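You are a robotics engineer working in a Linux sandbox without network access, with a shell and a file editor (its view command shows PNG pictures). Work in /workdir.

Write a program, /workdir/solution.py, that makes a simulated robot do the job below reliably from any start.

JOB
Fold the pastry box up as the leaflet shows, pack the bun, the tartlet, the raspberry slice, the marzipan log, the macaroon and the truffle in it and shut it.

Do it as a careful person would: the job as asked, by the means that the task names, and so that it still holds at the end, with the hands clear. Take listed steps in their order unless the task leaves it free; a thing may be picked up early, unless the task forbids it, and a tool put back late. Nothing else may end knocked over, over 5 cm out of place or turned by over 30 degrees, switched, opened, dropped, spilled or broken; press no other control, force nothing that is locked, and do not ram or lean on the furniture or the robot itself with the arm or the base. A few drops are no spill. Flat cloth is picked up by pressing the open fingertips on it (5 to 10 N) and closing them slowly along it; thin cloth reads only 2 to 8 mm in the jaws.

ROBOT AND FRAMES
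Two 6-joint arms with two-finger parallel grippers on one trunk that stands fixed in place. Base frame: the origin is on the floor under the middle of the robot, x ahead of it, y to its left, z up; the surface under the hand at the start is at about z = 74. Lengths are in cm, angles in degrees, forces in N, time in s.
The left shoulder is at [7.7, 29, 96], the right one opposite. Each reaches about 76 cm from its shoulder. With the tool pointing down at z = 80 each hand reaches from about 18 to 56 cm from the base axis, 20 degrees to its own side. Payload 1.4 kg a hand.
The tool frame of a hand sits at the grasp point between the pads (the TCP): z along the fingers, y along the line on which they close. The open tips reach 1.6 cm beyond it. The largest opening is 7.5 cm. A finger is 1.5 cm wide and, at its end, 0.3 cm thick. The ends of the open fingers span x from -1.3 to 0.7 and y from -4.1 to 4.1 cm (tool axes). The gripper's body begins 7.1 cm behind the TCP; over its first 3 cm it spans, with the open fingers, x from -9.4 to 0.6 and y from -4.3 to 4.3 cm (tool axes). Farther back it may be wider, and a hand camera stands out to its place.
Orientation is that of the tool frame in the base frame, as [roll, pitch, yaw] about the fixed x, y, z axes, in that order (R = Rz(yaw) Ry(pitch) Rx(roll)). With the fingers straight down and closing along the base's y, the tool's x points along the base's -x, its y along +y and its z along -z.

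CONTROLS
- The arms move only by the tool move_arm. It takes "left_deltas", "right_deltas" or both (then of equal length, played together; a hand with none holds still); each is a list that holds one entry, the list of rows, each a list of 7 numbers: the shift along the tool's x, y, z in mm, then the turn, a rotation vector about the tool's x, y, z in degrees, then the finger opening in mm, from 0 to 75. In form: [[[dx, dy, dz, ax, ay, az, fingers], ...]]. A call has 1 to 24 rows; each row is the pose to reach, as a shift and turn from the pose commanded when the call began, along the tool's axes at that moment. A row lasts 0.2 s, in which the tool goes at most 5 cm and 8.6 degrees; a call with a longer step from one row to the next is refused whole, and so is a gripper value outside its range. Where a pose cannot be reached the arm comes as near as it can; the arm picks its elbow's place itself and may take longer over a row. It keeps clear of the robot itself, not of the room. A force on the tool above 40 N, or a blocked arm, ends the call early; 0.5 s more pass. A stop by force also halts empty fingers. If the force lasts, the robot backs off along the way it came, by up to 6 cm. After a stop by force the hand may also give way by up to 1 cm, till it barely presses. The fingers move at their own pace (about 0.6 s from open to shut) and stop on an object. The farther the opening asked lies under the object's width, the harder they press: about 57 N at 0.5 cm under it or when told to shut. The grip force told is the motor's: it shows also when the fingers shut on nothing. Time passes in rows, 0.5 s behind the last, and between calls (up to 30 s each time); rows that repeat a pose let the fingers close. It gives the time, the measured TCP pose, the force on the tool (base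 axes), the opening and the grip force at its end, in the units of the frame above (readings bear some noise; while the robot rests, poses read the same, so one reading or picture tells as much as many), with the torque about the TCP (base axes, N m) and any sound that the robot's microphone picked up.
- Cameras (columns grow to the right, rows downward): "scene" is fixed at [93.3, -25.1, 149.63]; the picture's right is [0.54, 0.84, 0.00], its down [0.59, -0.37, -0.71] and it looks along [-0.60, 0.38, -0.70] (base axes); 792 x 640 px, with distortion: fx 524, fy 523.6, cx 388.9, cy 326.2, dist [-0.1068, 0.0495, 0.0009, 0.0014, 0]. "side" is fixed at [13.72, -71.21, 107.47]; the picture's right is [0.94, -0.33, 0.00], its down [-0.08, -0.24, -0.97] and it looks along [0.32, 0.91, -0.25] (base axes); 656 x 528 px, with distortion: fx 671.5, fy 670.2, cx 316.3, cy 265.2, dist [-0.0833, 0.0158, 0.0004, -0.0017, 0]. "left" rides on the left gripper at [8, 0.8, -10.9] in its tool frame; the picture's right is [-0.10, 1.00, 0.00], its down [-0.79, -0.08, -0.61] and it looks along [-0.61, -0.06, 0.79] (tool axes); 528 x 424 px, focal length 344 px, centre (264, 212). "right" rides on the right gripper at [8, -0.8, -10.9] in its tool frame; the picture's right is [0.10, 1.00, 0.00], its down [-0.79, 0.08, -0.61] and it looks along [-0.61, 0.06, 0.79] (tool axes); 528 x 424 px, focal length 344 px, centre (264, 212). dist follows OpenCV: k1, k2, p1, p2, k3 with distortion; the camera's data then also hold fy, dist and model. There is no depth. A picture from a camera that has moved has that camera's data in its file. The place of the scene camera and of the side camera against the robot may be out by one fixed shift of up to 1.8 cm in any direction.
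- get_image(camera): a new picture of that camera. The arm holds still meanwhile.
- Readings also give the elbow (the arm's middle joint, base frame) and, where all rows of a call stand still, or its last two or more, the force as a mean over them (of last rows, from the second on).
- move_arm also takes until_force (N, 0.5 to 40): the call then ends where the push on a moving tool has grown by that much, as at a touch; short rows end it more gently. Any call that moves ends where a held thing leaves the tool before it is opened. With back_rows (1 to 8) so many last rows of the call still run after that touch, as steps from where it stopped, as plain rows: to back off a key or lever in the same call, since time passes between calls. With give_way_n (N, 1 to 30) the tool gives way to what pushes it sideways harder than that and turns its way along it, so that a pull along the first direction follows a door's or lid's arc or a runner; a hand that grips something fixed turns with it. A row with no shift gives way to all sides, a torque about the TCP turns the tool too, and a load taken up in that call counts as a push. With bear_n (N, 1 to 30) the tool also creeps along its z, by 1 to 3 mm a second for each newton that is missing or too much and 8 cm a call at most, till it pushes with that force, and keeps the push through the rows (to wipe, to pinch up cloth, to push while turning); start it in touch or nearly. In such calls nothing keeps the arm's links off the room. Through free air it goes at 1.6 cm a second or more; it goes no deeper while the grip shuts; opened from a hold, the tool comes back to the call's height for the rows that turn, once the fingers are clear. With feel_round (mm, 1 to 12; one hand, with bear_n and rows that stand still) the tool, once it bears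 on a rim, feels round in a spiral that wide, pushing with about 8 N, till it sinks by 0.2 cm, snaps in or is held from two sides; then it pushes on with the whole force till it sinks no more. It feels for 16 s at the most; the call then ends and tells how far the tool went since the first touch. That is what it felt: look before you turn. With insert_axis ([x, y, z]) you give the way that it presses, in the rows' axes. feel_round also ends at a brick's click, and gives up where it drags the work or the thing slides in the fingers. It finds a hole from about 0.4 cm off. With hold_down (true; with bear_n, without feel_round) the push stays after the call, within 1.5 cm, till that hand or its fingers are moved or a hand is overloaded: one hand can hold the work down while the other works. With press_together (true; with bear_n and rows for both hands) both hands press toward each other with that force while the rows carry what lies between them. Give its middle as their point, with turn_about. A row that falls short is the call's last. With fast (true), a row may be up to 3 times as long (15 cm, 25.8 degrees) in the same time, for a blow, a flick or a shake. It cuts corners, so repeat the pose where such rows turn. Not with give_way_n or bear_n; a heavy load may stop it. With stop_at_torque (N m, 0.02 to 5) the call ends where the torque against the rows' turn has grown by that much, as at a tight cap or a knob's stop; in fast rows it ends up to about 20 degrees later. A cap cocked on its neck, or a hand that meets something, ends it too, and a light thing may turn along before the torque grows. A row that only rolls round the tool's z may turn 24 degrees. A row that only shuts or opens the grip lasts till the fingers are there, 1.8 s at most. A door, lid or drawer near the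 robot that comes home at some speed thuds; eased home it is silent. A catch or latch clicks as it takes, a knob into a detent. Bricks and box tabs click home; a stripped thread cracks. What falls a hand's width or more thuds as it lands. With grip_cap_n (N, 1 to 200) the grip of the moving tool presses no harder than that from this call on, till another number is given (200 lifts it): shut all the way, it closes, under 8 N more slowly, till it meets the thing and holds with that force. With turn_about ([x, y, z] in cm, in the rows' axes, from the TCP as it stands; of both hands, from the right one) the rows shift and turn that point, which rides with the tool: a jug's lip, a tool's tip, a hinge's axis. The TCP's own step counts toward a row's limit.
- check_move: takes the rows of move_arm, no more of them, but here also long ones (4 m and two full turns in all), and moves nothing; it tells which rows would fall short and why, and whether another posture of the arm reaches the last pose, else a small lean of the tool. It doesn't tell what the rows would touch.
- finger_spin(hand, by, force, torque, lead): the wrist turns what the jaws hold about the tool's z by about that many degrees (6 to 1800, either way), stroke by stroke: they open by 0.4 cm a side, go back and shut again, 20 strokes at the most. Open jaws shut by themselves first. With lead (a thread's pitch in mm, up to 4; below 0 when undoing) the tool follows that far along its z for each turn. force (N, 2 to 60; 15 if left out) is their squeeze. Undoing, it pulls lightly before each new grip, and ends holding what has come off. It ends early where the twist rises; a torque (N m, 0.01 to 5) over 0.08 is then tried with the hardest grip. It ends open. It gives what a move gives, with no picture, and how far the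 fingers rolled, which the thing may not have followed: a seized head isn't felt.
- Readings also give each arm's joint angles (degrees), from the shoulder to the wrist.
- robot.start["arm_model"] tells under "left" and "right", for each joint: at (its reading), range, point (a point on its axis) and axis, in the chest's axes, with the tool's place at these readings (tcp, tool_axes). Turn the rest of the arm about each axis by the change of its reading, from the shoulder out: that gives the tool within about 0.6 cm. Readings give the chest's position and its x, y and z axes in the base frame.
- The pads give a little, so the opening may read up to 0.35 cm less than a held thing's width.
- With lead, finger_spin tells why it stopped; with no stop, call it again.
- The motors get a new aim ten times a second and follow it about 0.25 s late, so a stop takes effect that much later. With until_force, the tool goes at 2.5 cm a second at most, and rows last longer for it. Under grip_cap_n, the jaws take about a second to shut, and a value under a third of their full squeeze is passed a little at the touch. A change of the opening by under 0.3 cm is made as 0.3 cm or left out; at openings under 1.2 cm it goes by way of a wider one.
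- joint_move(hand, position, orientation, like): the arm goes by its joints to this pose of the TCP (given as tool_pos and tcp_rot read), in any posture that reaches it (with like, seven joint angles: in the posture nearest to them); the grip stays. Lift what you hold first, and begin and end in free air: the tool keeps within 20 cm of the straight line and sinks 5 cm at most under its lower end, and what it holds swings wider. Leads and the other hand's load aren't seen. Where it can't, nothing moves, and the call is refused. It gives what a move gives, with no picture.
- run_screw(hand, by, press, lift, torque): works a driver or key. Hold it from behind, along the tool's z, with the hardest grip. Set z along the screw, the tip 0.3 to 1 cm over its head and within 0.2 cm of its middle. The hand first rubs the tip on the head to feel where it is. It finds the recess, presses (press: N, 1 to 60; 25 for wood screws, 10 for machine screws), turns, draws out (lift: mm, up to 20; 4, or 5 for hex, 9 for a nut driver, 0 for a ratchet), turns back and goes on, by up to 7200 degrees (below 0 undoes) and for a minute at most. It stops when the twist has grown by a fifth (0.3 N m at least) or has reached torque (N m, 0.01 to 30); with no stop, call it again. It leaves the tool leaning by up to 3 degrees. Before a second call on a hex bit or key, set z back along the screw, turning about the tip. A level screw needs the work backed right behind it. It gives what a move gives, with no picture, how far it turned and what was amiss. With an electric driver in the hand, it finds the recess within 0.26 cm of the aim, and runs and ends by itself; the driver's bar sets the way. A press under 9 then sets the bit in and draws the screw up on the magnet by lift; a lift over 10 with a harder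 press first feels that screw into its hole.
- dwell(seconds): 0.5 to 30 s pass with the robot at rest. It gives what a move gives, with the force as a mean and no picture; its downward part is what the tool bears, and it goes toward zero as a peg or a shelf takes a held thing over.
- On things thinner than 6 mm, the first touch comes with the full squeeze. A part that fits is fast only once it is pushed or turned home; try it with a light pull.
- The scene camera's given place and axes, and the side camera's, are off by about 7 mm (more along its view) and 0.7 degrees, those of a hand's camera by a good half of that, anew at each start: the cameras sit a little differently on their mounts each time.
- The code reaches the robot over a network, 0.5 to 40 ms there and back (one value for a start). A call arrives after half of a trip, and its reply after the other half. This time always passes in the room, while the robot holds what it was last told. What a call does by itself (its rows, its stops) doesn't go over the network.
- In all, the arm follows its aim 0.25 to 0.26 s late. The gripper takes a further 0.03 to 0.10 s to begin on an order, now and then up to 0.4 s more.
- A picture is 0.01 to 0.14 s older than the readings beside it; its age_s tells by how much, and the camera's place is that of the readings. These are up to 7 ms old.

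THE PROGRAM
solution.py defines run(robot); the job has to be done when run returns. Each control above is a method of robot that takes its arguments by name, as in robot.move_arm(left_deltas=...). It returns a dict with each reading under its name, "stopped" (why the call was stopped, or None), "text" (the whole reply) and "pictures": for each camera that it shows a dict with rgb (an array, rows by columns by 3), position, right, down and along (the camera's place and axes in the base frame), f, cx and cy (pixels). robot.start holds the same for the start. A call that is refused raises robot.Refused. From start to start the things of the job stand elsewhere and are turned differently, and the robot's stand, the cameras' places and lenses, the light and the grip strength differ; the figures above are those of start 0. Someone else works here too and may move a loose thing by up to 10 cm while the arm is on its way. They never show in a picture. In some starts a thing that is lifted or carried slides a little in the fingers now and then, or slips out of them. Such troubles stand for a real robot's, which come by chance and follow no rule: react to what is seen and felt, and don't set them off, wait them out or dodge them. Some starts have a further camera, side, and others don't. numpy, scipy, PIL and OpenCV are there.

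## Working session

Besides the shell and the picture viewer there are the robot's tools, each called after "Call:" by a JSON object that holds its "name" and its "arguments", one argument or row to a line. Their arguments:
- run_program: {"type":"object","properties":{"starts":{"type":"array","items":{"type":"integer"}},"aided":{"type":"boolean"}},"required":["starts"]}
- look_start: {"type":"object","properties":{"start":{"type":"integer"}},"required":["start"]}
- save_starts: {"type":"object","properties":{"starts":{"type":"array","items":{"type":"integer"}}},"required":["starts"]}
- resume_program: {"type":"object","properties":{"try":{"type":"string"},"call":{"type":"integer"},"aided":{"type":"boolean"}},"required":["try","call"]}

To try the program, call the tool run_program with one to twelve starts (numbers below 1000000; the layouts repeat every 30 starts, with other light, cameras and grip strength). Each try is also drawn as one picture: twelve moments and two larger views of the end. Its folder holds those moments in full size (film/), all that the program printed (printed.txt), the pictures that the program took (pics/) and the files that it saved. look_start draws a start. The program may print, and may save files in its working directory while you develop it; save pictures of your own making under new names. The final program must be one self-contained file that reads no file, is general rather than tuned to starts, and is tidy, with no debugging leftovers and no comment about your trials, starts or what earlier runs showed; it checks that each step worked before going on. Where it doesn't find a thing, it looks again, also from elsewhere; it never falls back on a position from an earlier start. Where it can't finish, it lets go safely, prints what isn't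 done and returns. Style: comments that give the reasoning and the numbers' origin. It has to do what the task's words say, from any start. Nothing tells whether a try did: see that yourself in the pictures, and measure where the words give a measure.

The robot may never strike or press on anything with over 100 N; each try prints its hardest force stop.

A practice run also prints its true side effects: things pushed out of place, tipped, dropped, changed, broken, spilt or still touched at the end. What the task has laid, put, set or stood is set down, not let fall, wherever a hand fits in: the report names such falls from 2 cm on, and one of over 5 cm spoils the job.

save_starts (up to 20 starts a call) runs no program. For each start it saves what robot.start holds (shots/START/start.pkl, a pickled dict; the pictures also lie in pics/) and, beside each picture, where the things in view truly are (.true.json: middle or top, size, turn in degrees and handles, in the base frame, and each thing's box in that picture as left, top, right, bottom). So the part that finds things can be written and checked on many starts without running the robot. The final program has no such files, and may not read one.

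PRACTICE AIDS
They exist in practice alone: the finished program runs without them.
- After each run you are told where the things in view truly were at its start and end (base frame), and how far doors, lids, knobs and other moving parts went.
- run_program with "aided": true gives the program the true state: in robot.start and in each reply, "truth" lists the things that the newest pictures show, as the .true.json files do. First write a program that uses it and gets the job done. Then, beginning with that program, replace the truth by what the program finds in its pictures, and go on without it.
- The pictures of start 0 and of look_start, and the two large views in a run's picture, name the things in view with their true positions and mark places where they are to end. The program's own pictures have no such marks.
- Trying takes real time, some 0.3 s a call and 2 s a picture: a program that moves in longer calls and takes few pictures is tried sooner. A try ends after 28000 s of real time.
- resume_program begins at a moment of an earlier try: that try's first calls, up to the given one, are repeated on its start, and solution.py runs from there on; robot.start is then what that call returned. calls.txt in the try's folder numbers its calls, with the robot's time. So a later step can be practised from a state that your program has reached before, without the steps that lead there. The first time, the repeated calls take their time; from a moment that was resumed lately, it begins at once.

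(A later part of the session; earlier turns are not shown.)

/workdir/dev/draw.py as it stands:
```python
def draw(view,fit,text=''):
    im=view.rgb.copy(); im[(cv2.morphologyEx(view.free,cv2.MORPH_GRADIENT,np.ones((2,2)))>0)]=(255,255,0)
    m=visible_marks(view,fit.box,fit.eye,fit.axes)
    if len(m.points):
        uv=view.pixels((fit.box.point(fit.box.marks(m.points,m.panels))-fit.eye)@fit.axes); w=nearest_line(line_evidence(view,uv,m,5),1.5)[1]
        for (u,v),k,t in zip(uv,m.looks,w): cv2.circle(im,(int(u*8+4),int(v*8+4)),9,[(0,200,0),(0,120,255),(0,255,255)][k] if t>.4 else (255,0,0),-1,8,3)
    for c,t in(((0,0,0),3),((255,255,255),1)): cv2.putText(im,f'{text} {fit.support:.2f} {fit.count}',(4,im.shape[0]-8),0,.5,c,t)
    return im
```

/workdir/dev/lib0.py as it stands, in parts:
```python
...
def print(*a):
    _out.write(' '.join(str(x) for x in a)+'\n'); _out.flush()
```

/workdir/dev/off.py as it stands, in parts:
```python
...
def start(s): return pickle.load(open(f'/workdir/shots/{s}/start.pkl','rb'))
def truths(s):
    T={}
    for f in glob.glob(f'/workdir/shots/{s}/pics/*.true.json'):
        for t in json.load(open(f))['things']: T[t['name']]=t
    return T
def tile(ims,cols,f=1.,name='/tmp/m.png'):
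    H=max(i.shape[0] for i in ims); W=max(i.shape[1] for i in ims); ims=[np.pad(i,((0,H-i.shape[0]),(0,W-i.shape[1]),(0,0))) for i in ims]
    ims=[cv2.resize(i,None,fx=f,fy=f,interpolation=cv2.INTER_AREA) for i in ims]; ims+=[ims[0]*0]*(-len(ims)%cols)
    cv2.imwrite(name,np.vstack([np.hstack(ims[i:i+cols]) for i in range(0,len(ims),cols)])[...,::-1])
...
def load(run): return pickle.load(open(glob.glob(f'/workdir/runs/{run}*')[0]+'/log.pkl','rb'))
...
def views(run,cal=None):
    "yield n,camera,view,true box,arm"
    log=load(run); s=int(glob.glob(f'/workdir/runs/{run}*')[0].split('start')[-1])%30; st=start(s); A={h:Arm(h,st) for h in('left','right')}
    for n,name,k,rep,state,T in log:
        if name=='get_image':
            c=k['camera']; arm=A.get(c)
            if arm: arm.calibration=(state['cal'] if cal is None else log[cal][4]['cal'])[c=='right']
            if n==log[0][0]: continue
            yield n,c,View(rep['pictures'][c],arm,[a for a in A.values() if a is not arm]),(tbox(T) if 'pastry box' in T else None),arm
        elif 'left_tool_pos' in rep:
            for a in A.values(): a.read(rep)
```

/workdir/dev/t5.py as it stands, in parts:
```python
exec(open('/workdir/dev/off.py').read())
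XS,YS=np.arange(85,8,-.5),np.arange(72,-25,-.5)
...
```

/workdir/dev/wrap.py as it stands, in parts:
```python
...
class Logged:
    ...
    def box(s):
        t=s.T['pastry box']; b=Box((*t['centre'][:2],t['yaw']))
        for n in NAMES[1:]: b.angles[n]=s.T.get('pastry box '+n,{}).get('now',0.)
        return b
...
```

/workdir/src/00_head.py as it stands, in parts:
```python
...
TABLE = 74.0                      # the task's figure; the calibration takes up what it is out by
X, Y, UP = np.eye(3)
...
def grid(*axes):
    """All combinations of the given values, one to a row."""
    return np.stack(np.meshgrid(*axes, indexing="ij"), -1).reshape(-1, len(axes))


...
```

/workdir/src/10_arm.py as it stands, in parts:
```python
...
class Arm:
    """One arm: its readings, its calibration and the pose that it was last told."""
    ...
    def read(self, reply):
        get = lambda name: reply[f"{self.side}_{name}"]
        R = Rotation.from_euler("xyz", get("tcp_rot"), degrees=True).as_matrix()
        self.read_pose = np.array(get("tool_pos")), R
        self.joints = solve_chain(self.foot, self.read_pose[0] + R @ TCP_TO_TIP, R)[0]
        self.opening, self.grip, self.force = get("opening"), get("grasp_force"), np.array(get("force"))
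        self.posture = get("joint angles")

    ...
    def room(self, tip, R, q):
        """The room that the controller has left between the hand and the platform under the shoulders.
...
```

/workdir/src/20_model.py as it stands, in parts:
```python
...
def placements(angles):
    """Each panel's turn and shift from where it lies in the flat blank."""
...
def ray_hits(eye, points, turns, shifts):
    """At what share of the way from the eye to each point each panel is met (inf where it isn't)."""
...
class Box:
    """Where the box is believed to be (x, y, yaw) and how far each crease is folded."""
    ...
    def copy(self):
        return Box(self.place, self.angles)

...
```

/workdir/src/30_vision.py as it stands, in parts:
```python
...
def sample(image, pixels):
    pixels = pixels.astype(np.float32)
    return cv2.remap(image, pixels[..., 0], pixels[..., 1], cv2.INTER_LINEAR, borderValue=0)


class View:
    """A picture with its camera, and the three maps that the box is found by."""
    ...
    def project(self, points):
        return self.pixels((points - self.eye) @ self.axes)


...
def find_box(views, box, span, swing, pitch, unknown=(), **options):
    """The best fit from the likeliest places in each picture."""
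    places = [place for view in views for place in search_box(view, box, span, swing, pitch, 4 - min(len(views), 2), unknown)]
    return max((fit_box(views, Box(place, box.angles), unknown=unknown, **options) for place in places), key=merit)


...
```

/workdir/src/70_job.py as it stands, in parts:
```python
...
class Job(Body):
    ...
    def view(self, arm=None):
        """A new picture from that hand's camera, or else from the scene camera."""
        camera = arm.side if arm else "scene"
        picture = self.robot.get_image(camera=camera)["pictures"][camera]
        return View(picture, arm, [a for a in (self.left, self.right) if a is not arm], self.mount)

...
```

Call:
{"name": "run_program", "arguments": {
  "starts": [3,7,10,14,22,26],
  "aided": true
}}

```text
start 3: the program ran to its end; ended at 54 s after 32 calls; force stops 0; side effects: none; picture: runs/060_start3/film.png
truly, at the start (base frame, cm): pastry box middle [37.6, 29.9, 74.1], turned -104.0 degrees; bun middle [43.6, 3.5, 75.8], turned -17.0 degrees; pastry box inside top [37.7, 29.8, 74.3], turned -104.0 degrees; tartlet middle [52.8, 0.7, 75.6], turned -17.0 degrees; raspberry slice middle [41.1, -4.6, 75.7], turned -17.0 degrees; marzipan log middle [50.3, -7.4, 75.9], turned -17.0 degrees; macaroon middle [38.6, -12.7, 75.9], turned -17.0 degrees; truffle middle [47.8, -15.6, 75.9], turned -17.0 degrees; pastry box right side middle [34.8, 18.6, 74.1], turned to 0.0 degrees (shut 90.0, open 0.0); pastry box right front ear middle [24.4, 21.2, 74.1], turned to -0.0 degrees (shut 90.0, open 0.0); pastry box front wall middle [27.3, 32.4, 74.1], turned to -0.0 degrees (shut 90.0, open 0.0); pastry box wall top middle [24.6, 33.0, 74.1], turned to -0.0 degrees (shut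 90.0, open 0.0); pastry box right back ear middle [45.0, 16.2, 74.1], turned to 0.0 degrees (shut 90.0, open 0.0); pastry box inner wall middle [22.0, 33.7, 74.1], turned to 0.0 degrees (shut 90.0, open 0.0); pastry box back wall middle [47.8, 27.4, 74.1], turned to -0.0 degrees (shut 90.0, open 0.0); pastry box left side middle [40.3, 41.1, 74.1], turned to 0.0 degrees (shut 90.0, open 0.0)
truly, at the end (base frame, cm): pastry box middle [37.6, 29.9, 74.1], turned -104.0 degrees; bun middle [43.6, 3.5, 75.8], turned -17.0 degrees; pastry box inside top [37.7, 29.8, 74.3], turned -104.0 degrees; tartlet middle [52.8, 0.7, 75.6], turned -17.0 degrees; raspberry slice middle [41.1, -4.6, 75.7], turned -17.0 degrees; marzipan log middle [50.3, -7.4, 75.9], turned -17.0 degrees; macaroon middle [38.6, -12.7, 75.9], turned -17.0 degrees; truffle middle [47.8, -15.6, 75.9], turned -17.0 degrees; pastry box left front ear middle [29.9, 43.7, 74.1], turned to -0.0 degrees (shut 90.0, open 0.0); pastry box inner wall middle [22.0, 33.7, 74.1], turned to 0.0 degrees (shut 90.0, open 0.0); pastry box wall top middle [24.6, 33.0, 74.1], turned to -0.0 degrees (shut 90.0, open 0.0); pastry box front wall middle [27.3, 32.4, 74.1], turned to -0.0 degrees (shut 90.0, open 0.0); pastry box left side middle [40.3, 41.1, 74.1], turned to 0.0 degrees (shut 90.0, open 0.0); pastry box right front ear middle [24.4, 21.2, 74.1], turned to -0.0 degrees (shut 90.0, open 0.0); pastry box left back ear middle [50.5, 38.6, 74.1], turned to 0.0 degrees (shut 90.0, open 0.0); pastry box right side middle [34.8, 18.6, 74.1], turned to 0.0 degrees (shut 90.0, open 0.0)
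truly, parts that move: pastry box right side turns from 90 (shut) to 0 (open) degrees: 0 at the start, 0 to 0 on the way, 0 at the end; pastry box right front ear turns from 90 (shut) to 0 (open) degrees: -0 at the start, -0 to -0 on the way, -0 at the end; pastry box front wall turns from 90 (shut) to 0 (open) degrees: -0 at the start, -0 to -0 on the way, -0 at the end; pastry box wall top turns from 90 (shut) to 0 (open) degrees: -0 at the start, -0 to -0 on the way, -0 at the end; pastry box right back ear turns from 90 (shut) to 0 (open) degrees: 0 at the start, 0 to 0 on the way, 0 at the end; pastry box inner wall turns from 90 (shut) to 0 (open) degrees: 0 at the start, 0 to 0 on the way, 0 at the end; pastry box back wall turns from 90 (shut) to 0 (open) degrees: -0 at the start, -0 to -0 on the way, -0 at the end; pastry box left side turns from 90 (shut) to 0 (open) degrees: 0 at the start, 0 to 0 on the way, 0 at the end

start 7: the program ran to its end; ended at 56 s after 32 calls; force stops 0; side effects: none; picture: runs/060_start7/film.png
truly, at the start (base frame, cm): pastry box middle [34.0, 19.3, 74.1], turned 24.0 degrees; bun middle [58.5, -15.4, 75.8], turned -63.0 degrees; pastry box inside top [33.9, 19.5, 74.3], turned 24.0 degrees; tartlet middle [62.8, -23.9, 75.6], turned -63.0 degrees; raspberry slice middle [50.9, -19.2, 75.7], turned -63.0 degrees; marzipan log middle [55.3, -27.8, 75.9], turned -63.0 degrees; macaroon middle [43.3, -23.1, 75.9], turned -63.0 degrees; truffle middle [47.7, -31.7, 75.9], turned -63.0 degrees; pastry box left front ear middle [27.8, 4.8, 74.1], turned to -0.0 degrees (shut 90.0, open 0.0); pastry box left side middle [23.4, 14.6, 74.1], turned to 0.0 degrees (shut 90.0, open 0.0); pastry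 box front wall middle [38.3, 9.7, 74.1], turned to -0.0 degrees (shut 90.0, open 0.0); pastry box wall top middle [39.4, 7.2, 74.1], turned to -0.0 degrees (shut 90.0, open 0.0); pastry box inner wall middle [40.5, 4.7, 74.1], turned to -0.0 degrees (shut 90.0, open 0.0); pastry box left back ear middle [19.2, 24.3, 74.1], turned to 0.0 degrees (shut 90.0, open 0.0); pastry box right front ear middle [48.9, 14.2, 74.1], turned to -0.0 degrees (shut 90.0, open 0.0); pastry box back wall middle [29.7, 29.0, 74.1], turned to -0.0 degrees (shut 90.0, open 0.0)
truly, at the end (base frame, cm): pastry box middle [34.0, 19.3, 74.1], turned 24.0 degrees; bun middle [58.5, -15.4, 75.8], turned -63.0 degrees; pastry box inside top [33.9, 19.5, 74.3], turned 24.0 degrees; tartlet middle [62.8, -23.9, 75.6], turned -63.0 degrees; raspberry slice middle [50.9, -19.2, 75.7], turned -63.0 degrees; marzipan log middle [55.3, -27.8, 75.9], turned -63.0 degrees; macaroon middle [43.3, -23.1, 75.9], turned -63.0 degrees; truffle middle [47.7, -31.7, 75.9], turned -63.0 degrees; pastry box lid flap middle [21.7, 47.0, 74.1], turned to 0.0 degrees (shut 90.0, open 0.0); pastry box lid middle [25.6, 38.2, 74.1], turned to -0.0 degrees (shut 90.0, open 0.0); pastry box right lid wing middle [35.1, 42.8, 74.1], turned to 0.0 degrees (shut 90.0, open 0.0); pastry box left lid wing middle [15.9, 34.2, 74.1], turned to 0.0 degrees (shut 90.0, open 0.0); pastry box back wall middle [29.7, 29.0, 74.1], turned to -0.0 degrees (shut 90.0, open 0.0); pastry box right back ear middle [40.3, 33.6, 74.1], turned to 0.0 degrees (shut 90.0, open 0.0); pastry box left back ear middle [19.2, 24.3, 74.1], turned to 0.0 degrees (shut 90.0, open 0.0); pastry box right side middle [44.6, 24.0, 74.1], turned to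 0.0 degrees (shut 90.0, open 0.0)
truly, parts that move: pastry box left front ear turns from 90 (shut) to 0 (open) degrees: -0 at the start, -0 to -0 on the way, -0 at the end; pastry box left side turns from 90 (shut) to 0 (open) degrees: 0 at the start, 0 to 0 on the way, 0 at the end; pastry box front wall turns from 90 (shut) to 0 (open) degrees: -0 at the start, -0 to -0 on the way, -0 at the end; pastry box wall top turns from 90 (shut) to 0 (open) degrees: -0 at the start, -0 to -0 on the way, -0 at the end; pastry box inner wall turns from 90 (shut) to 0 (open) degrees: -0 at the start, -0 to -0 on the way, -0 at the end; pastry box left back ear turns from 90 (shut) to 0 (open) degrees: 0 at the start, 0 to 0 on the way, 0 at the end; pastry box right front ear turns from 90 (shut) to 0 (open) degrees: -0 at the start, -0 to -0 on the way, -0 at the end; pastry box back wall turns from 90 (shut) to 0 (open) degrees: -0 at the start, -0 to -0 on the way, -0 at the end

start 10: the program ran to its end; ended at 53 s after 30 calls; force stops 0; side effects: none; picture: runs/060_start10/film.png
truly, at the start (base frame, cm): pastry box middle [41.6, 25.3, 74.1], turned -88.0 degrees; bun middle [31.9, -11.0, 75.8], turned 112.0 degrees; pastry box inside top [41.8, 25.3, 74.3], turned -88.0 degrees; tartlet middle [28.4, -2.1, 75.6], turned 112.0 degrees; raspberry slice middle [39.8, -7.9, 75.7], turned 112.0 degrees; marzipan log middle [36.3, 1.1, 75.9], turned 112.0 degrees; macaroon middle [47.7, -4.7, 75.9], turned 112.0 degrees; truffle middle [44.2, 4.2, 75.9], turned 112.0 degrees; pastry box front wall middle [31.0, 25.0, 74.1], turned to -0.0 degrees (shut 90.0, open 0.0); pastry box wall top middle [28.3, 24.9, 74.1], turned to -0.0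 degrees (shut 90.0, open 0.0); pastry box inner wall middle [25.6, 24.8, 74.1], turned to 0.0 degrees (shut 90.0, open 0.0); pastry box right front ear middle [31.2, 13.4, 74.1], turned to -0.0 degrees (shut 90.0, open 0.0); pastry box right side middle [41.9, 13.7, 74.1], turned to 0.0 degrees (shut 90.0, open 0.0); pastry box left front ear middle [30.5, 36.5, 74.1], turned to -0.0 degrees (shut 90.0, open 0.0); pastry box left side middle [41.3, 36.8, 74.1], turned to 0.0 degrees (shut 90.0, open 0.0); pastry box back wall middle [52.2, 25.6, 74.1], turned to -0.0 degrees (shut 90.0, open 0.0)
truly, at the end (base frame, cm): pastry box middle [41.6, 25.3, 74.1], turned -88.0 degrees; bun middle [31.9, -11.0, 75.8], turned 112.0 degrees; pastry box inside top [41.8, 25.3, 74.3], turned -88.0 degrees; tartlet middle [28.4, -2.1, 75.6], turned 112.0 degrees; raspberry slice middle [39.8, -7.9, 75.7], turned 112.0 degrees; marzipan log middle [36.3, 1.1, 75.9], turned 112.0 degrees; macaroon middle [47.7, -4.7, 75.9], turned 112.0 degrees; truffle middle [44.2, 4.2, 75.9], turned 112.0 degrees; pastry box left front ear middle [30.5, 36.5, 74.1], turned to -0.0 degrees (shut 90.0, open 0.0); pastry box left side middle [41.3, 36.8, 74.1], turned to 0.0 degrees (shut 90.0, open 0.0); pastry box wall top middle [28.3, 24.9, 74.1], turned to -0.0 degrees (shut 90.0, open 0.0); pastry box inner wall middle [25.6, 24.8, 74.1], turned to 0.0 degrees (shut 90.0, open 0.0); pastry box front wall middle [31.0, 25.0, 74.1], turned to -0.0 degrees (shut 90.0, open 0.0); pastry box left back ear middle [51.8, 37.1, 74.1], turned to 0.0 degrees (shut 90.0, open 0.0); pastry box right front ear middle [31.2, 13.4, 74.1], turned to -0.0 degrees (shut 90.0, open 0.0); pastry box back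 wall middle [52.2, 25.6, 74.1], turned to -0.0 degrees (shut 90.0, open 0.0)
truly, parts that move: pastry box front wall turns from 90 (shut) to 0 (open) degrees: -0 at the start, -0 to -0 on the way, -0 at the end; pastry box wall top turns from 90 (shut) to 0 (open) degrees: -0 at the start, -0 to -0 on the way, -0 at the end; pastry box inner wall turns from 90 (shut) to 0 (open) degrees: 0 at the start, 0 to 0 on the way, 0 at the end; pastry box right front ear turns from 90 (shut) to 0 (open) degrees: -0 at the start, -0 to -0 on the way, -0 at the end; pastry box right side turns from 90 (shut) to 0 (open) degrees: 0 at the start, 0 to 0 on the way, 0 at the end; pastry box left front ear turns from 90 (shut) to 0 (open) degrees: -0 at the start, -0 to -0 on the way, -0 at the end; pastry box left side turns from 90 (shut) to 0 (open) degrees: 0 at the start, 0 to 0 on the way, 0 at the end; pastry box back wall turns from 90 (shut) to 0 (open) degrees: -0 at the start, -0 to -0 on the way, -0 at the end

start 14: the program ran to its end; ended at 52 s after 30 calls; force stops 0; side effects: none; picture: runs/060_start14/film.png
truly, at the start (base frame, cm): pastry box middle [41.2, 24.9, 74.1], turned -86.0 degrees; bun middle [27.3, 1.1, 75.8], turned 9.0 degrees; pastry box inside top [41.3, 24.9, 74.3], turned -86.0 degrees; tartlet middle [36.8, 2.6, 75.6], turned 9.0 degrees; raspberry slice middle [28.6, -7.3, 75.7], turned 9.0 degrees; marzipan log middle [38.1, -5.8, 75.9], turned 9.0 degrees; macaroon middle [29.8, -15.7, 75.9], turned 9.0 degrees; truffle middle [39.3, -14.3, 75.9], turned 9.0 degrees; pastry board middle [33.3, -6.6, 74.4], turned 9.0 degrees; pastry box front wall middle [30.6, 24.1, 74.1], turned to -0.0 degrees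 (shut 90.0, open 0.0); pastry box wall top middle [27.9, 23.9, 74.1], turned to -0.0 degrees (shut 90.0, open 0.0); pastry box right front ear middle [31.3, 12.5, 74.1], turned to -0.0 degrees (shut 90.0, open 0.0); pastry box right side middle [42.0, 13.3, 74.1], turned to 0.0 degrees (shut 90.0, open 0.0); pastry box inner wall middle [25.2, 23.7, 74.1], turned to 0.0 degrees (shut 90.0, open 0.0); pastry box left front ear middle [29.6, 35.6, 74.1], turned to -0.0 degrees (shut 90.0, open 0.0); pastry box left side middle [40.3, 36.4, 74.1], turned to 0.0 degrees (shut 90.0, open 0.0)
truly, at the end (base frame, cm): pastry box middle [41.2, 24.9, 74.1], turned -86.0 degrees; bun middle [27.3, 1.1, 75.8], turned 9.0 degrees; pastry box inside top [41.3, 24.9, 74.3], turned -86.0 degrees; tartlet middle [36.8, 2.6, 75.6], turned 9.0 degrees; raspberry slice middle [28.6, -7.3, 75.7], turned 9.0 degrees; marzipan log middle [38.1, -5.8, 75.9], turned 9.0 degrees; macaroon middle [29.8, -15.7, 75.9], turned 9.0 degrees; truffle middle [39.3, -14.3, 75.9], turned 9.0 degrees; pastry box left front ear middle [29.6, 35.6, 74.1], turned to -0.0 degrees (shut 90.0, open 0.0); pastry box left side middle [40.3, 36.4, 74.1], turned to 0.0 degrees (shut 90.0, open 0.0); pastry box wall top middle [27.9, 23.9, 74.1], turned to -0.0 degrees (shut 90.0, open 0.0); pastry box inner wall middle [25.2, 23.7, 74.1], turned to 0.0 degrees (shut 90.0, open 0.0); pastry box front wall middle [30.6, 24.1, 74.1], turned to -0.0 degrees (shut 90.0, open 0.0); pastry box left back ear middle [50.8, 37.2, 74.1], turned to 0.0 degrees (shut 90.0, open 0.0); pastry box right front ear middle [31.3, 12.5, 74.1], turned to -0.0 degrees (shut 90.0, open 0.0); pastry box back wall middle [51.7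, 25.6, 74.1], turned to -0.0 degrees (shut 90.0, open 0.0)
truly, parts that move: pastry box front wall turns from 90 (shut) to 0 (open) degrees: -0 at the start, -0 to -0 on the way, -0 at the end; pastry box wall top turns from 90 (shut) to 0 (open) degrees: -0 at the start, -0 to -0 on the way, -0 at the end; pastry box right front ear turns from 90 (shut) to 0 (open) degrees: -0 at the start, -0 to -0 on the way, -0 at the end; pastry box right side turns from 90 (shut) to 0 (open) degrees: 0 at the start, 0 to 0 on the way, 0 at the end; pastry box inner wall turns from 90 (shut) to 0 (open) degrees: 0 at the start, 0 to 0 on the way, 0 at the end; pastry box left front ear turns from 90 (shut) to 0 (open) degrees: -0 at the start, -0 to -0 on the way, -0 at the end; pastry box left side turns from 90 (shut) to 0 (open) degrees: 0 at the start, 0 to 0 on the way, 0 at the end; pastry box back wall turns from 90 (shut) to 0 (open) degrees: -0 at the start, -0 to -0 on the way, -0 at the end

start 22: the program ran to its end; ended at 55 s after 32 calls; force stops 0; side effects: none; picture: runs/060_start22/film.png
truly, at the start (base frame, cm): pastry box middle [40.8, 15.5, 74.1], turned -17.0 degrees; bun middle [51.7, -13.5, 75.8], turned -70.0 degrees; pastry box inside top [40.9, 15.7, 74.3], turned -17.0 degrees; tartlet middle [54.9, -22.6, 75.6], turned -70.0 degrees; raspberry slice middle [43.7, -16.4, 75.7], turned -70.0 degrees; marzipan log middle [46.9, -25.4, 75.9], turned -70.0 degrees; macaroon middle [35.7, -19.3, 75.9], turned -70.0 degrees; truffle middle [38.9, -28.3, 75.9], turned -70.0 degrees; pastry board middle [45.3, -20.9, 74.4], turned -70.0 degrees; pastry box left front ear middle [26.7, 8.5, 74.1], turned to -0.0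 degrees (shut 90.0, open 0.0); pastry box wall top middle [37.0, 2.8, 74.1], turned to -0.0 degrees (shut 90.0, open 0.0); pastry box front wall middle [37.8, 5.4, 74.1], turned to -0.0 degrees (shut 90.0, open 0.0); pastry box inner wall middle [36.3, 0.2, 74.1], turned to -0.0 degrees (shut 90.0, open 0.0); pastry box left side middle [29.8, 18.8, 74.1], turned to 0.0 degrees (shut 90.0, open 0.0); pastry box right front ear middle [48.8, 1.9, 74.1], turned to -0.0 degrees (shut 90.0, open 0.0); pastry box left back ear middle [32.8, 28.9, 74.1], turned to 0.0 degrees (shut 90.0, open 0.0)
truly, at the end (base frame, cm): pastry box middle [40.8, 15.5, 74.1], turned -17.0 degrees; bun middle [51.7, -13.5, 75.8], turned -70.0 degrees; pastry box inside top [40.9, 15.7, 74.3], turned -17.0 degrees; tartlet middle [54.9, -22.6, 75.6], turned -70.0 degrees; raspberry slice middle [43.7, -16.4, 75.7], turned -70.0 degrees; marzipan log middle [46.9, -25.4, 75.9], turned -70.0 degrees; macaroon middle [35.7, -19.3, 75.9], turned -70.0 degrees; truffle middle [38.9, -28.3, 75.9], turned -70.0 degrees; pastry box left lid wing middle [36.7, 38.6, 74.1], turned to 0.0 degrees (shut 90.0, open 0.0); pastry box left back ear middle [32.8, 28.9, 74.1], turned to 0.0 degrees (shut 90.0, open 0.0); pastry box lid middle [46.7, 35.3, 74.1], turned to 0.0 degrees (shut 90.0, open 0.0); pastry box lid flap middle [49.5, 44.5, 74.1], turned to 0.0 degrees (shut 90.0, open 0.0); pastry box back wall middle [43.9, 25.7, 74.1], turned to -0.0 degrees (shut 90.0, open 0.0); pastry box left side middle [29.8, 18.8, 74.1], turned to 0.0 degrees (shut 90.0, open 0.0); pastry board middle [45.3, -20.9, 74.4], turned -70.0 degrees; pastry box right lid wing middle [56.9, 32.6, 74.1], turned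 to 0.0 degrees (shut 90.0, open 0.0)
truly, parts that move: pastry box left front ear turns from 90 (shut) to 0 (open) degrees: -0 at the start, -0 to -0 on the way, -0 at the end; pastry box wall top turns from 90 (shut) to 0 (open) degrees: -0 at the start, -0 to -0 on the way, -0 at the end; pastry box front wall turns from 90 (shut) to 0 (open) degrees: -0 at the start, -0 to -0 on the way, -0 at the end; pastry box inner wall turns from 90 (shut) to 0 (open) degrees: -0 at the start, -0 to -0 on the way, -0 at the end; pastry box left side turns from 90 (shut) to 0 (open) degrees: 0 at the start, 0 to 0 on the way, 0 at the end; pastry box right front ear turns from 90 (shut) to 0 (open) degrees: -0 at the start, -0 to -0 on the way, -0 at the end; pastry box left back ear turns from 90 (shut) to 0 (open) degrees: 0 at the start, 0 to 0 on the way, 0 at the end; pastry box back wall turns from 90 (shut) to 0 (open) degrees: -0 at the start, -0 to -0 on the way, -0 at the end

start 26: the program ran to its end; ended at 53 s after 32 calls; force stops 0; side effects: none; picture: runs/060_start26/film.png
truly, at the start (base frame, cm): pastry box middle [46.3, 25.8, 74.1], turned 11.0 degrees; bun middle [34.9, -7.4, 75.8], turned 61.0 degrees; pastry box inside top [46.3, 25.9, 74.3], turned 11.0 degrees; tartlet middle [39.6, 1.0, 75.6], turned 61.0 degrees; raspberry slice middle [42.4, -11.5, 75.7], turned 61.0 degrees; marzipan log middle [47.0, -3.1, 75.9], turned 61.0 degrees; macaroon middle [49.8, -15.6, 75.9], turned 61.0 degrees; truffle middle [54.5, -7.2, 75.9], turned 61.0 degrees; pastry box left front ear middle [37.0, 13.0, 74.1], turned to -0.0 degrees (shut 90.0, open 0.0); pastry box left side middle [34.9, 23.6, 74.1], turned to 0.0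 degrees (shut 90.0, open 0.0); pastry box front wall middle [48.3, 15.4, 74.1], turned to -0.0 degrees (shut 90.0, open 0.0); pastry box wall top middle [48.9, 12.7, 74.1], turned to -0.0 degrees (shut 90.0, open 0.0); pastry box left back ear middle [32.9, 33.9, 74.1], turned to 0.0 degrees (shut 90.0, open 0.0); pastry box inner wall middle [49.4, 10.1, 74.1], turned to -0.0 degrees (shut 90.0, open 0.0); pastry box back wall middle [44.3, 36.2, 74.1], turned to -0.0 degrees (shut 90.0, open 0.0); pastry board middle [44.7, -7.3, 74.4], turned 61.0 degrees
truly, at the end (base frame, cm): pastry box middle [46.3, 25.8, 74.1], turned 11.0 degrees; bun middle [34.9, -7.4, 75.8], turned 61.0 degrees; pastry box inside top [46.3, 25.9, 74.3], turned 11.0 degrees; tartlet middle [39.6, 1.0, 75.6], turned 61.0 degrees; raspberry slice middle [42.4, -11.5, 75.7], turned 61.0 degrees; marzipan log middle [47.0, -3.1, 75.9], turned 61.0 degrees; macaroon middle [49.8, -15.6, 75.9], turned 61.0 degrees; truffle middle [54.5, -7.2, 75.9], turned 61.0 degrees; pastry box left lid wing middle [31.9, 44.3, 74.1], turned to 0.0 degrees (shut 90.0, open 0.0); pastry box left back ear middle [32.9, 33.9, 74.1], turned to 0.0 degrees (shut 90.0, open 0.0); pastry box lid middle [42.3, 46.0, 74.1], turned to 0.0 degrees (shut 90.0, open 0.0); pastry box lid flap middle [40.5, 55.4, 74.1], turned to 0.0 degrees (shut 90.0, open 0.0); pastry box back wall middle [44.3, 36.2, 74.1], turned to -0.0 degrees (shut 90.0, open 0.0); pastry box left side middle [34.9, 23.6, 74.1], turned to 0.0 degrees (shut 90.0, open 0.0); pastry box right lid wing middle [52.6, 48.4, 74.1], turned to 0.0 degrees (shut 90.0, open 0.0); pastry box right back ear middle [55.6, 38.3, 74.1], turned to 0.0 degrees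 (shut 90.0, open 0.0)
truly, parts that move: pastry box left front ear turns from 90 (shut) to 0 (open) degrees: -0 at the start, -0 to -0 on the way, -0 at the end; pastry box left side turns from 90 (shut) to 0 (open) degrees: 0 at the start, 0 to 0 on the way, 0 at the end; pastry box front wall turns from 90 (shut) to 0 (open) degrees: -0 at the start, -0 to -0 on the way, -0 at the end; pastry box wall top turns from 90 (shut) to 0 (open) degrees: -0 at the start, -0 to -0 on the way, -0 at the end; pastry box left back ear turns from 90 (shut) to 0 (open) degrees: 0 at the start, 0 to 0 on the way, 0 at the end; pastry box inner wall turns from 90 (shut) to 0 (open) degrees: -0 at the start, -0 to -0 on the way, -0 at the end; pastry box back wall turns from 90 (shut) to 0 (open) degrees: -0 at the start, -0 to -0 on the way, -0 at the end; pastry box right side turns from 90 (shut) to 0 (open) degrees: 0 at the start, 0 to 0 on the way, 0 at the end
```

```bash
cd /workdir; for s in 3 7 10 14 22 26; do grep -v '^[0-9]' runs/060_start$s/out.txt | cut -c1-260; done; python dev/t5.py 060_start3 060_start7 060_start22 | awk '{printf "%s/%s/%s ", $4,$5,$7} $2=="scene"{print ""}'; python - <<'E'
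import cv2
im=cv2.imread('/tmp/m.png'); print(im.shape)
E
```

```text
scene 0.7210144927536232 552.0 [  37.24   29.17 -103.68] [  37.6   29.9 -104. ]
cal [ 0.05 -0.63  0.64  0.66 -1.12  2.91  0.08 -0.15 -0.36  0.29 -0.05 -0.11  0.29 -0.47 -0.02] [0.65 0.79 0.84 0.53 0.97 0.66 0.57 0.64 0.46] [  37.17   29.33 -104.24] [  37.6   29.9 -104. ]
none 52 50
== MARK map 32
scene 0.8482142857142857 560.0 [33.09 17.2  23.03] [34.  19.3 24. ]
cal [-0.2  -0.67  0.38 -1.01  2.08  0.92 -0.61 -1.29 -0.44 -0.19 -0.06  0.06  0.02 -0.16  0.  ] [0.45 0.51 0.59 0.7  1.19 0.69 0.47 0.53 0.55] [33.7  18.48 24.09] [34.  19.3 24. ]
none 52 50
== MARK map 32
scene 0.6767857142857143 560.0 [ 38.99  26.38 -88.1 ] [ 41.6  25.3 -88. ]
cal [ 0.01 -0.57  0.43 -3.15  2.81 -0.4  -1.92  0.08 -0.13  0.26 -0.25 -0.71  0.04  0.48  0.06] [0.33 0.54 0.77 0.75 0.83 0.88 0.65 0.66 0.59] [ 40.91  26.3  -88.3 ] [ 41.6  25.3 -88. ]
none 52 50
none 36 0
== MARK map 30
scene 0.7303571428571428 560.0 [ 40.79  25.2  -85.51] [ 41.2  24.9 -86. ]
cal [ 0.1  -0.64  0.63 -3.86 -1.24 -1.38 -0.85  0.26 -0.22  0.37 -0.07 -0.33  0.14 -0.16  0.03] [0.6  0.54 0.76 0.55 1.08 0.47 0.6  0.72 0.46] [ 41.64  24.94 -86.36] [ 41.2  24.9 -86. ]
none 52 50
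none 36 0
== MARK map 30
scene 0.8089285714285714 560.0 [ 39.48  15.99 -17.53] [ 40.8  15.5 -17. ]
cal [-0.07 -0.34  0.95  2.1   0.54 -0.49 -0.03  0.13 -0.32  0.52  0.02 -1.1   0.01  0.24  0.01] [0.91 1.02 0.56 0.52 0.69 0.72 0.56 0.47 0.46] [ 39.51  15.86 -16.85] [ 40.8  15.5 -17. ]
none 52 50
== MARK map 32
scene 0.7267857142857143 560.0 [47.77 26.51 10.89] [46.3 25.8 11. ]
cal [-0.02 -0.27  0.61 -0.52  0.97 -2.39  0.76  0.16 -0.2   0.23  0.37 -0.33  0.33  0.23 -0.05] [0.58 0.94 0.61 0.68 1.19 0.96 0.67 0.69 0.74] [47.01 26.36 11.25] [46.3 25.8 11. ]
none 52 50
== MARK map 32
0.209/5.08/0.464 0.101/5.39/0.458 0.201/5.04/0.485 0.238/4.86/0.474 0.199/5.13/0.488 0.185/5.14/0.452 0.216/5.01/0.477 0.151/5.27/0.475 0.192/5.07/0.480 0.180/5.18/0.456 0.141/5.26/0.451 0.162/5.26/0.451 0.193/4.99/0.494 0.209/5.03/0.494 0.099/5.18/0.460 
0.207/4.96/0.537 0.129/5.05/0.525 0.252/4.65/0.635 0.274/4.57/0.566 0.244/4.71/0.619 0.202/5.02/0.508 0.245/4.73/0.584 0.204/4.86/0.573 0.183/4.99/0.568 0.222/5.01/0.490 0.203/5.03/0.489 0.188/5.04/0.509 0.153/4.76/0.608 0.252/4.10/0.671 0.305/4.69/0.637 
0.224/5.18/0.517 0.164/5.37/0.506 0.251/4.97/0.538 0.231/5.12/0.517 0.228/5.14/0.534 0.224/5.12/0.516 0.247/5.15/0.524 0.228/5.21/0.527 0.163/5.02/0.532 0.239/5.02/0.539 0.221/5.17/0.507 0.224/5.16/0.510 0.234/5.07/0.518 0.256/5.13/0.568 0.286/4.94/0.583 
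(770, 1940, 3)
```

View /tmp/m.png

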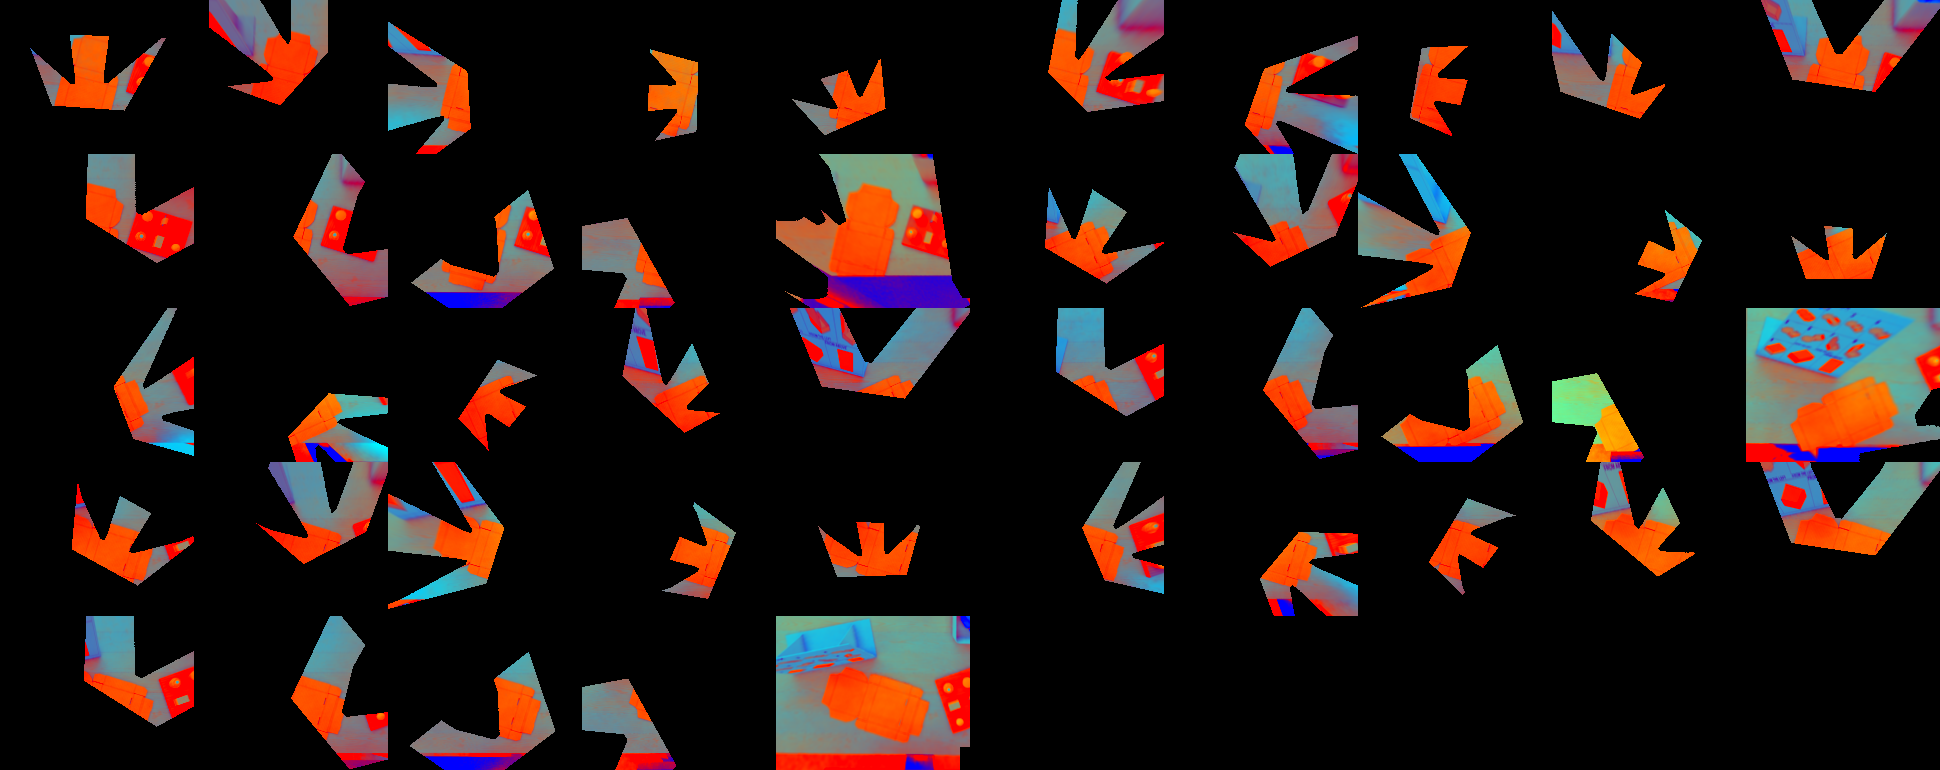

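```bash
cd /workdir; cat > src/45_ground.py <<'E'
# ---------------------------------------------------------------------------------- the free table

class Ground:
    """Where the table is bare, from pictures of the scene camera with the arms in different places."""
    CELL = 0.5
    XS, YS = np.arange(5, 90, CELL), np.arange(-25, 80, CELL)

    def __init__(self, views, box):
        cells = grid(self.XS, self.YS, [TABLE]).reshape(len(self.XS), len(self.YS), 3)
        under = ray_hits(1e4 * UP, (cells.reshape(-1, 3) - box.origin) @ box.R, *placements(box.angles))
        off_blank = self.distance(np.isfinite(under.min(0)).reshape(cells.shape[:2]))
        bare, seen = zip(*(self.bare_in(view, cells, off_blank) for view in views))
        bare, seen = np.any(bare, 0), np.any(seen, 0)
        # Specks such as knots in the wood are no obstacles, and slivers of table colour are no room.
        disc = lambda radius: cv2.getStructuringElement(cv2.MORPH_ELLIPSE, (int(2 * radius / self.CELL) + 1,) * 2)
        free = cv2.morphologyEx(np.uint8(bare | (off_blank < 1.3)), cv2.MORPH_OPEN, disc(1.5))
        labels = cv2.connectedComponents(free, connectivity=4)[1]
        free = labels == labels[np.unravel_index(off_blank.argmin(), off_blank.shape)]
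        free = cv2.morphologyEx(np.uint8(free), cv2.MORPH_CLOSE, disc(1)) > 0
        # The near edge runs across the robot's front.  The box may overhang it.
        firsts = [self.XS[column.argmax()] for column in (free & bare).T[(self.YS > 0) & (self.YS < 55)] if column.any()]
        self.edge = np.percentile(firsts, 20)
        free[self.XS < self.edge + 2] = True
        self.free = free
        self.room = self.distance(~free) - self.distance(free)

    def distance(self, mask):
        return distance_transform_edt(~mask) * self.CELL

    def bare_in(self, view, cells, off_blank):
        """The table's colour drifts with the glare, so it is learnt round the blank and followed outward."""
        uv = view.project(cells)
        seen = sample(view.free, uv) > 0.9
        colour = np.stack([sample(view.tan, uv), sample(cv2.blur(view.light, (3, 3)), uv)], -1)
        ring = seen & (off_blank > 1.3) & (off_blank < 4)
        expected = np.median(colour[ring], 0)
        for reach in (4, 7, 10, 14, 18, 24, 30, 40):
            tan, light = np.moveaxis(colour - expected, -1, 0)
            # The leaflet is 0.15 bluer than the table; shade makes the table a little redder as well as darker.
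            bare = seen & (abs(tan + 0.15 * light) < 0.055) & (light > -0.4) & (light < 0.2)
            trusted = np.float32(bare & (off_blank > 1.3) & (off_blank < reach))[..., None]
            spread = lambda a: cv2.GaussianBlur(a, (0, 0), 7 / self.CELL).reshape(a.shape)
            expected = (spread(colour * trusted) + 1e-3 * expected) / (spread(trusted) + 1e-3)
            expected = np.float32(expected)
        return bare, seen

    def room_at(self, points):
        """How far points lie from the nearest obstacle (below 0 inside one)."""
        i, k = (np.clip(np.round((points[..., n] - axis[0]) / self.CELL), 0, len(axis) - 1).astype(int)
                for n, axis in enumerate((self.XS, self.YS)))
        return self.room[i, k]


E
cat > dev/t6.py <<'E'
exec(open('/workdir/dev/off.py').read())
ims=[]
def pic(V,box,text):
    g=Ground(V,box); cells=grid(g.XS,g.YS,[TABLE]).reshape(len(g.XS),len(g.YS),3)
    im=sample(V[-1].rgb,V[-1].project(cells)).copy(); im[~g.free]=im[~g.free]*.55+np.array([0,0,110])
    im=cv2.resize(im[::-1,::-1],None,fx=1.5,fy=1.5); cv2.putText(im,f'{text} {g.edge:.0f}',(3,18),0,.6,(255,0,0),2); return im
for s in sys.argv[1:]:
    if '_' in s:
        V=[v for n,c,v,b,arm in views(s,cal=-1) if c=='scene']; b=Box(load(s)[-1][4]['place'])
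    else:
        st=start(int(s)); V=[View(st['pictures']['scene'],None,[Arm(h,st) for h in('left','right')])]; T=truths(int(s)); b=Box((*T['pastry box']['centre'][:2],T['pastry box']['yaw']))
    f=find_box(V[-1:],b,4,6,1,play=(.01,.01)); t=time.time(); ims.append(pic(V,f.box,s))
print(time.time()-t)
tile(ims,6)
E
python dev/t6.py $(seq 0 29)
```

```text
0.08894824981689453
```

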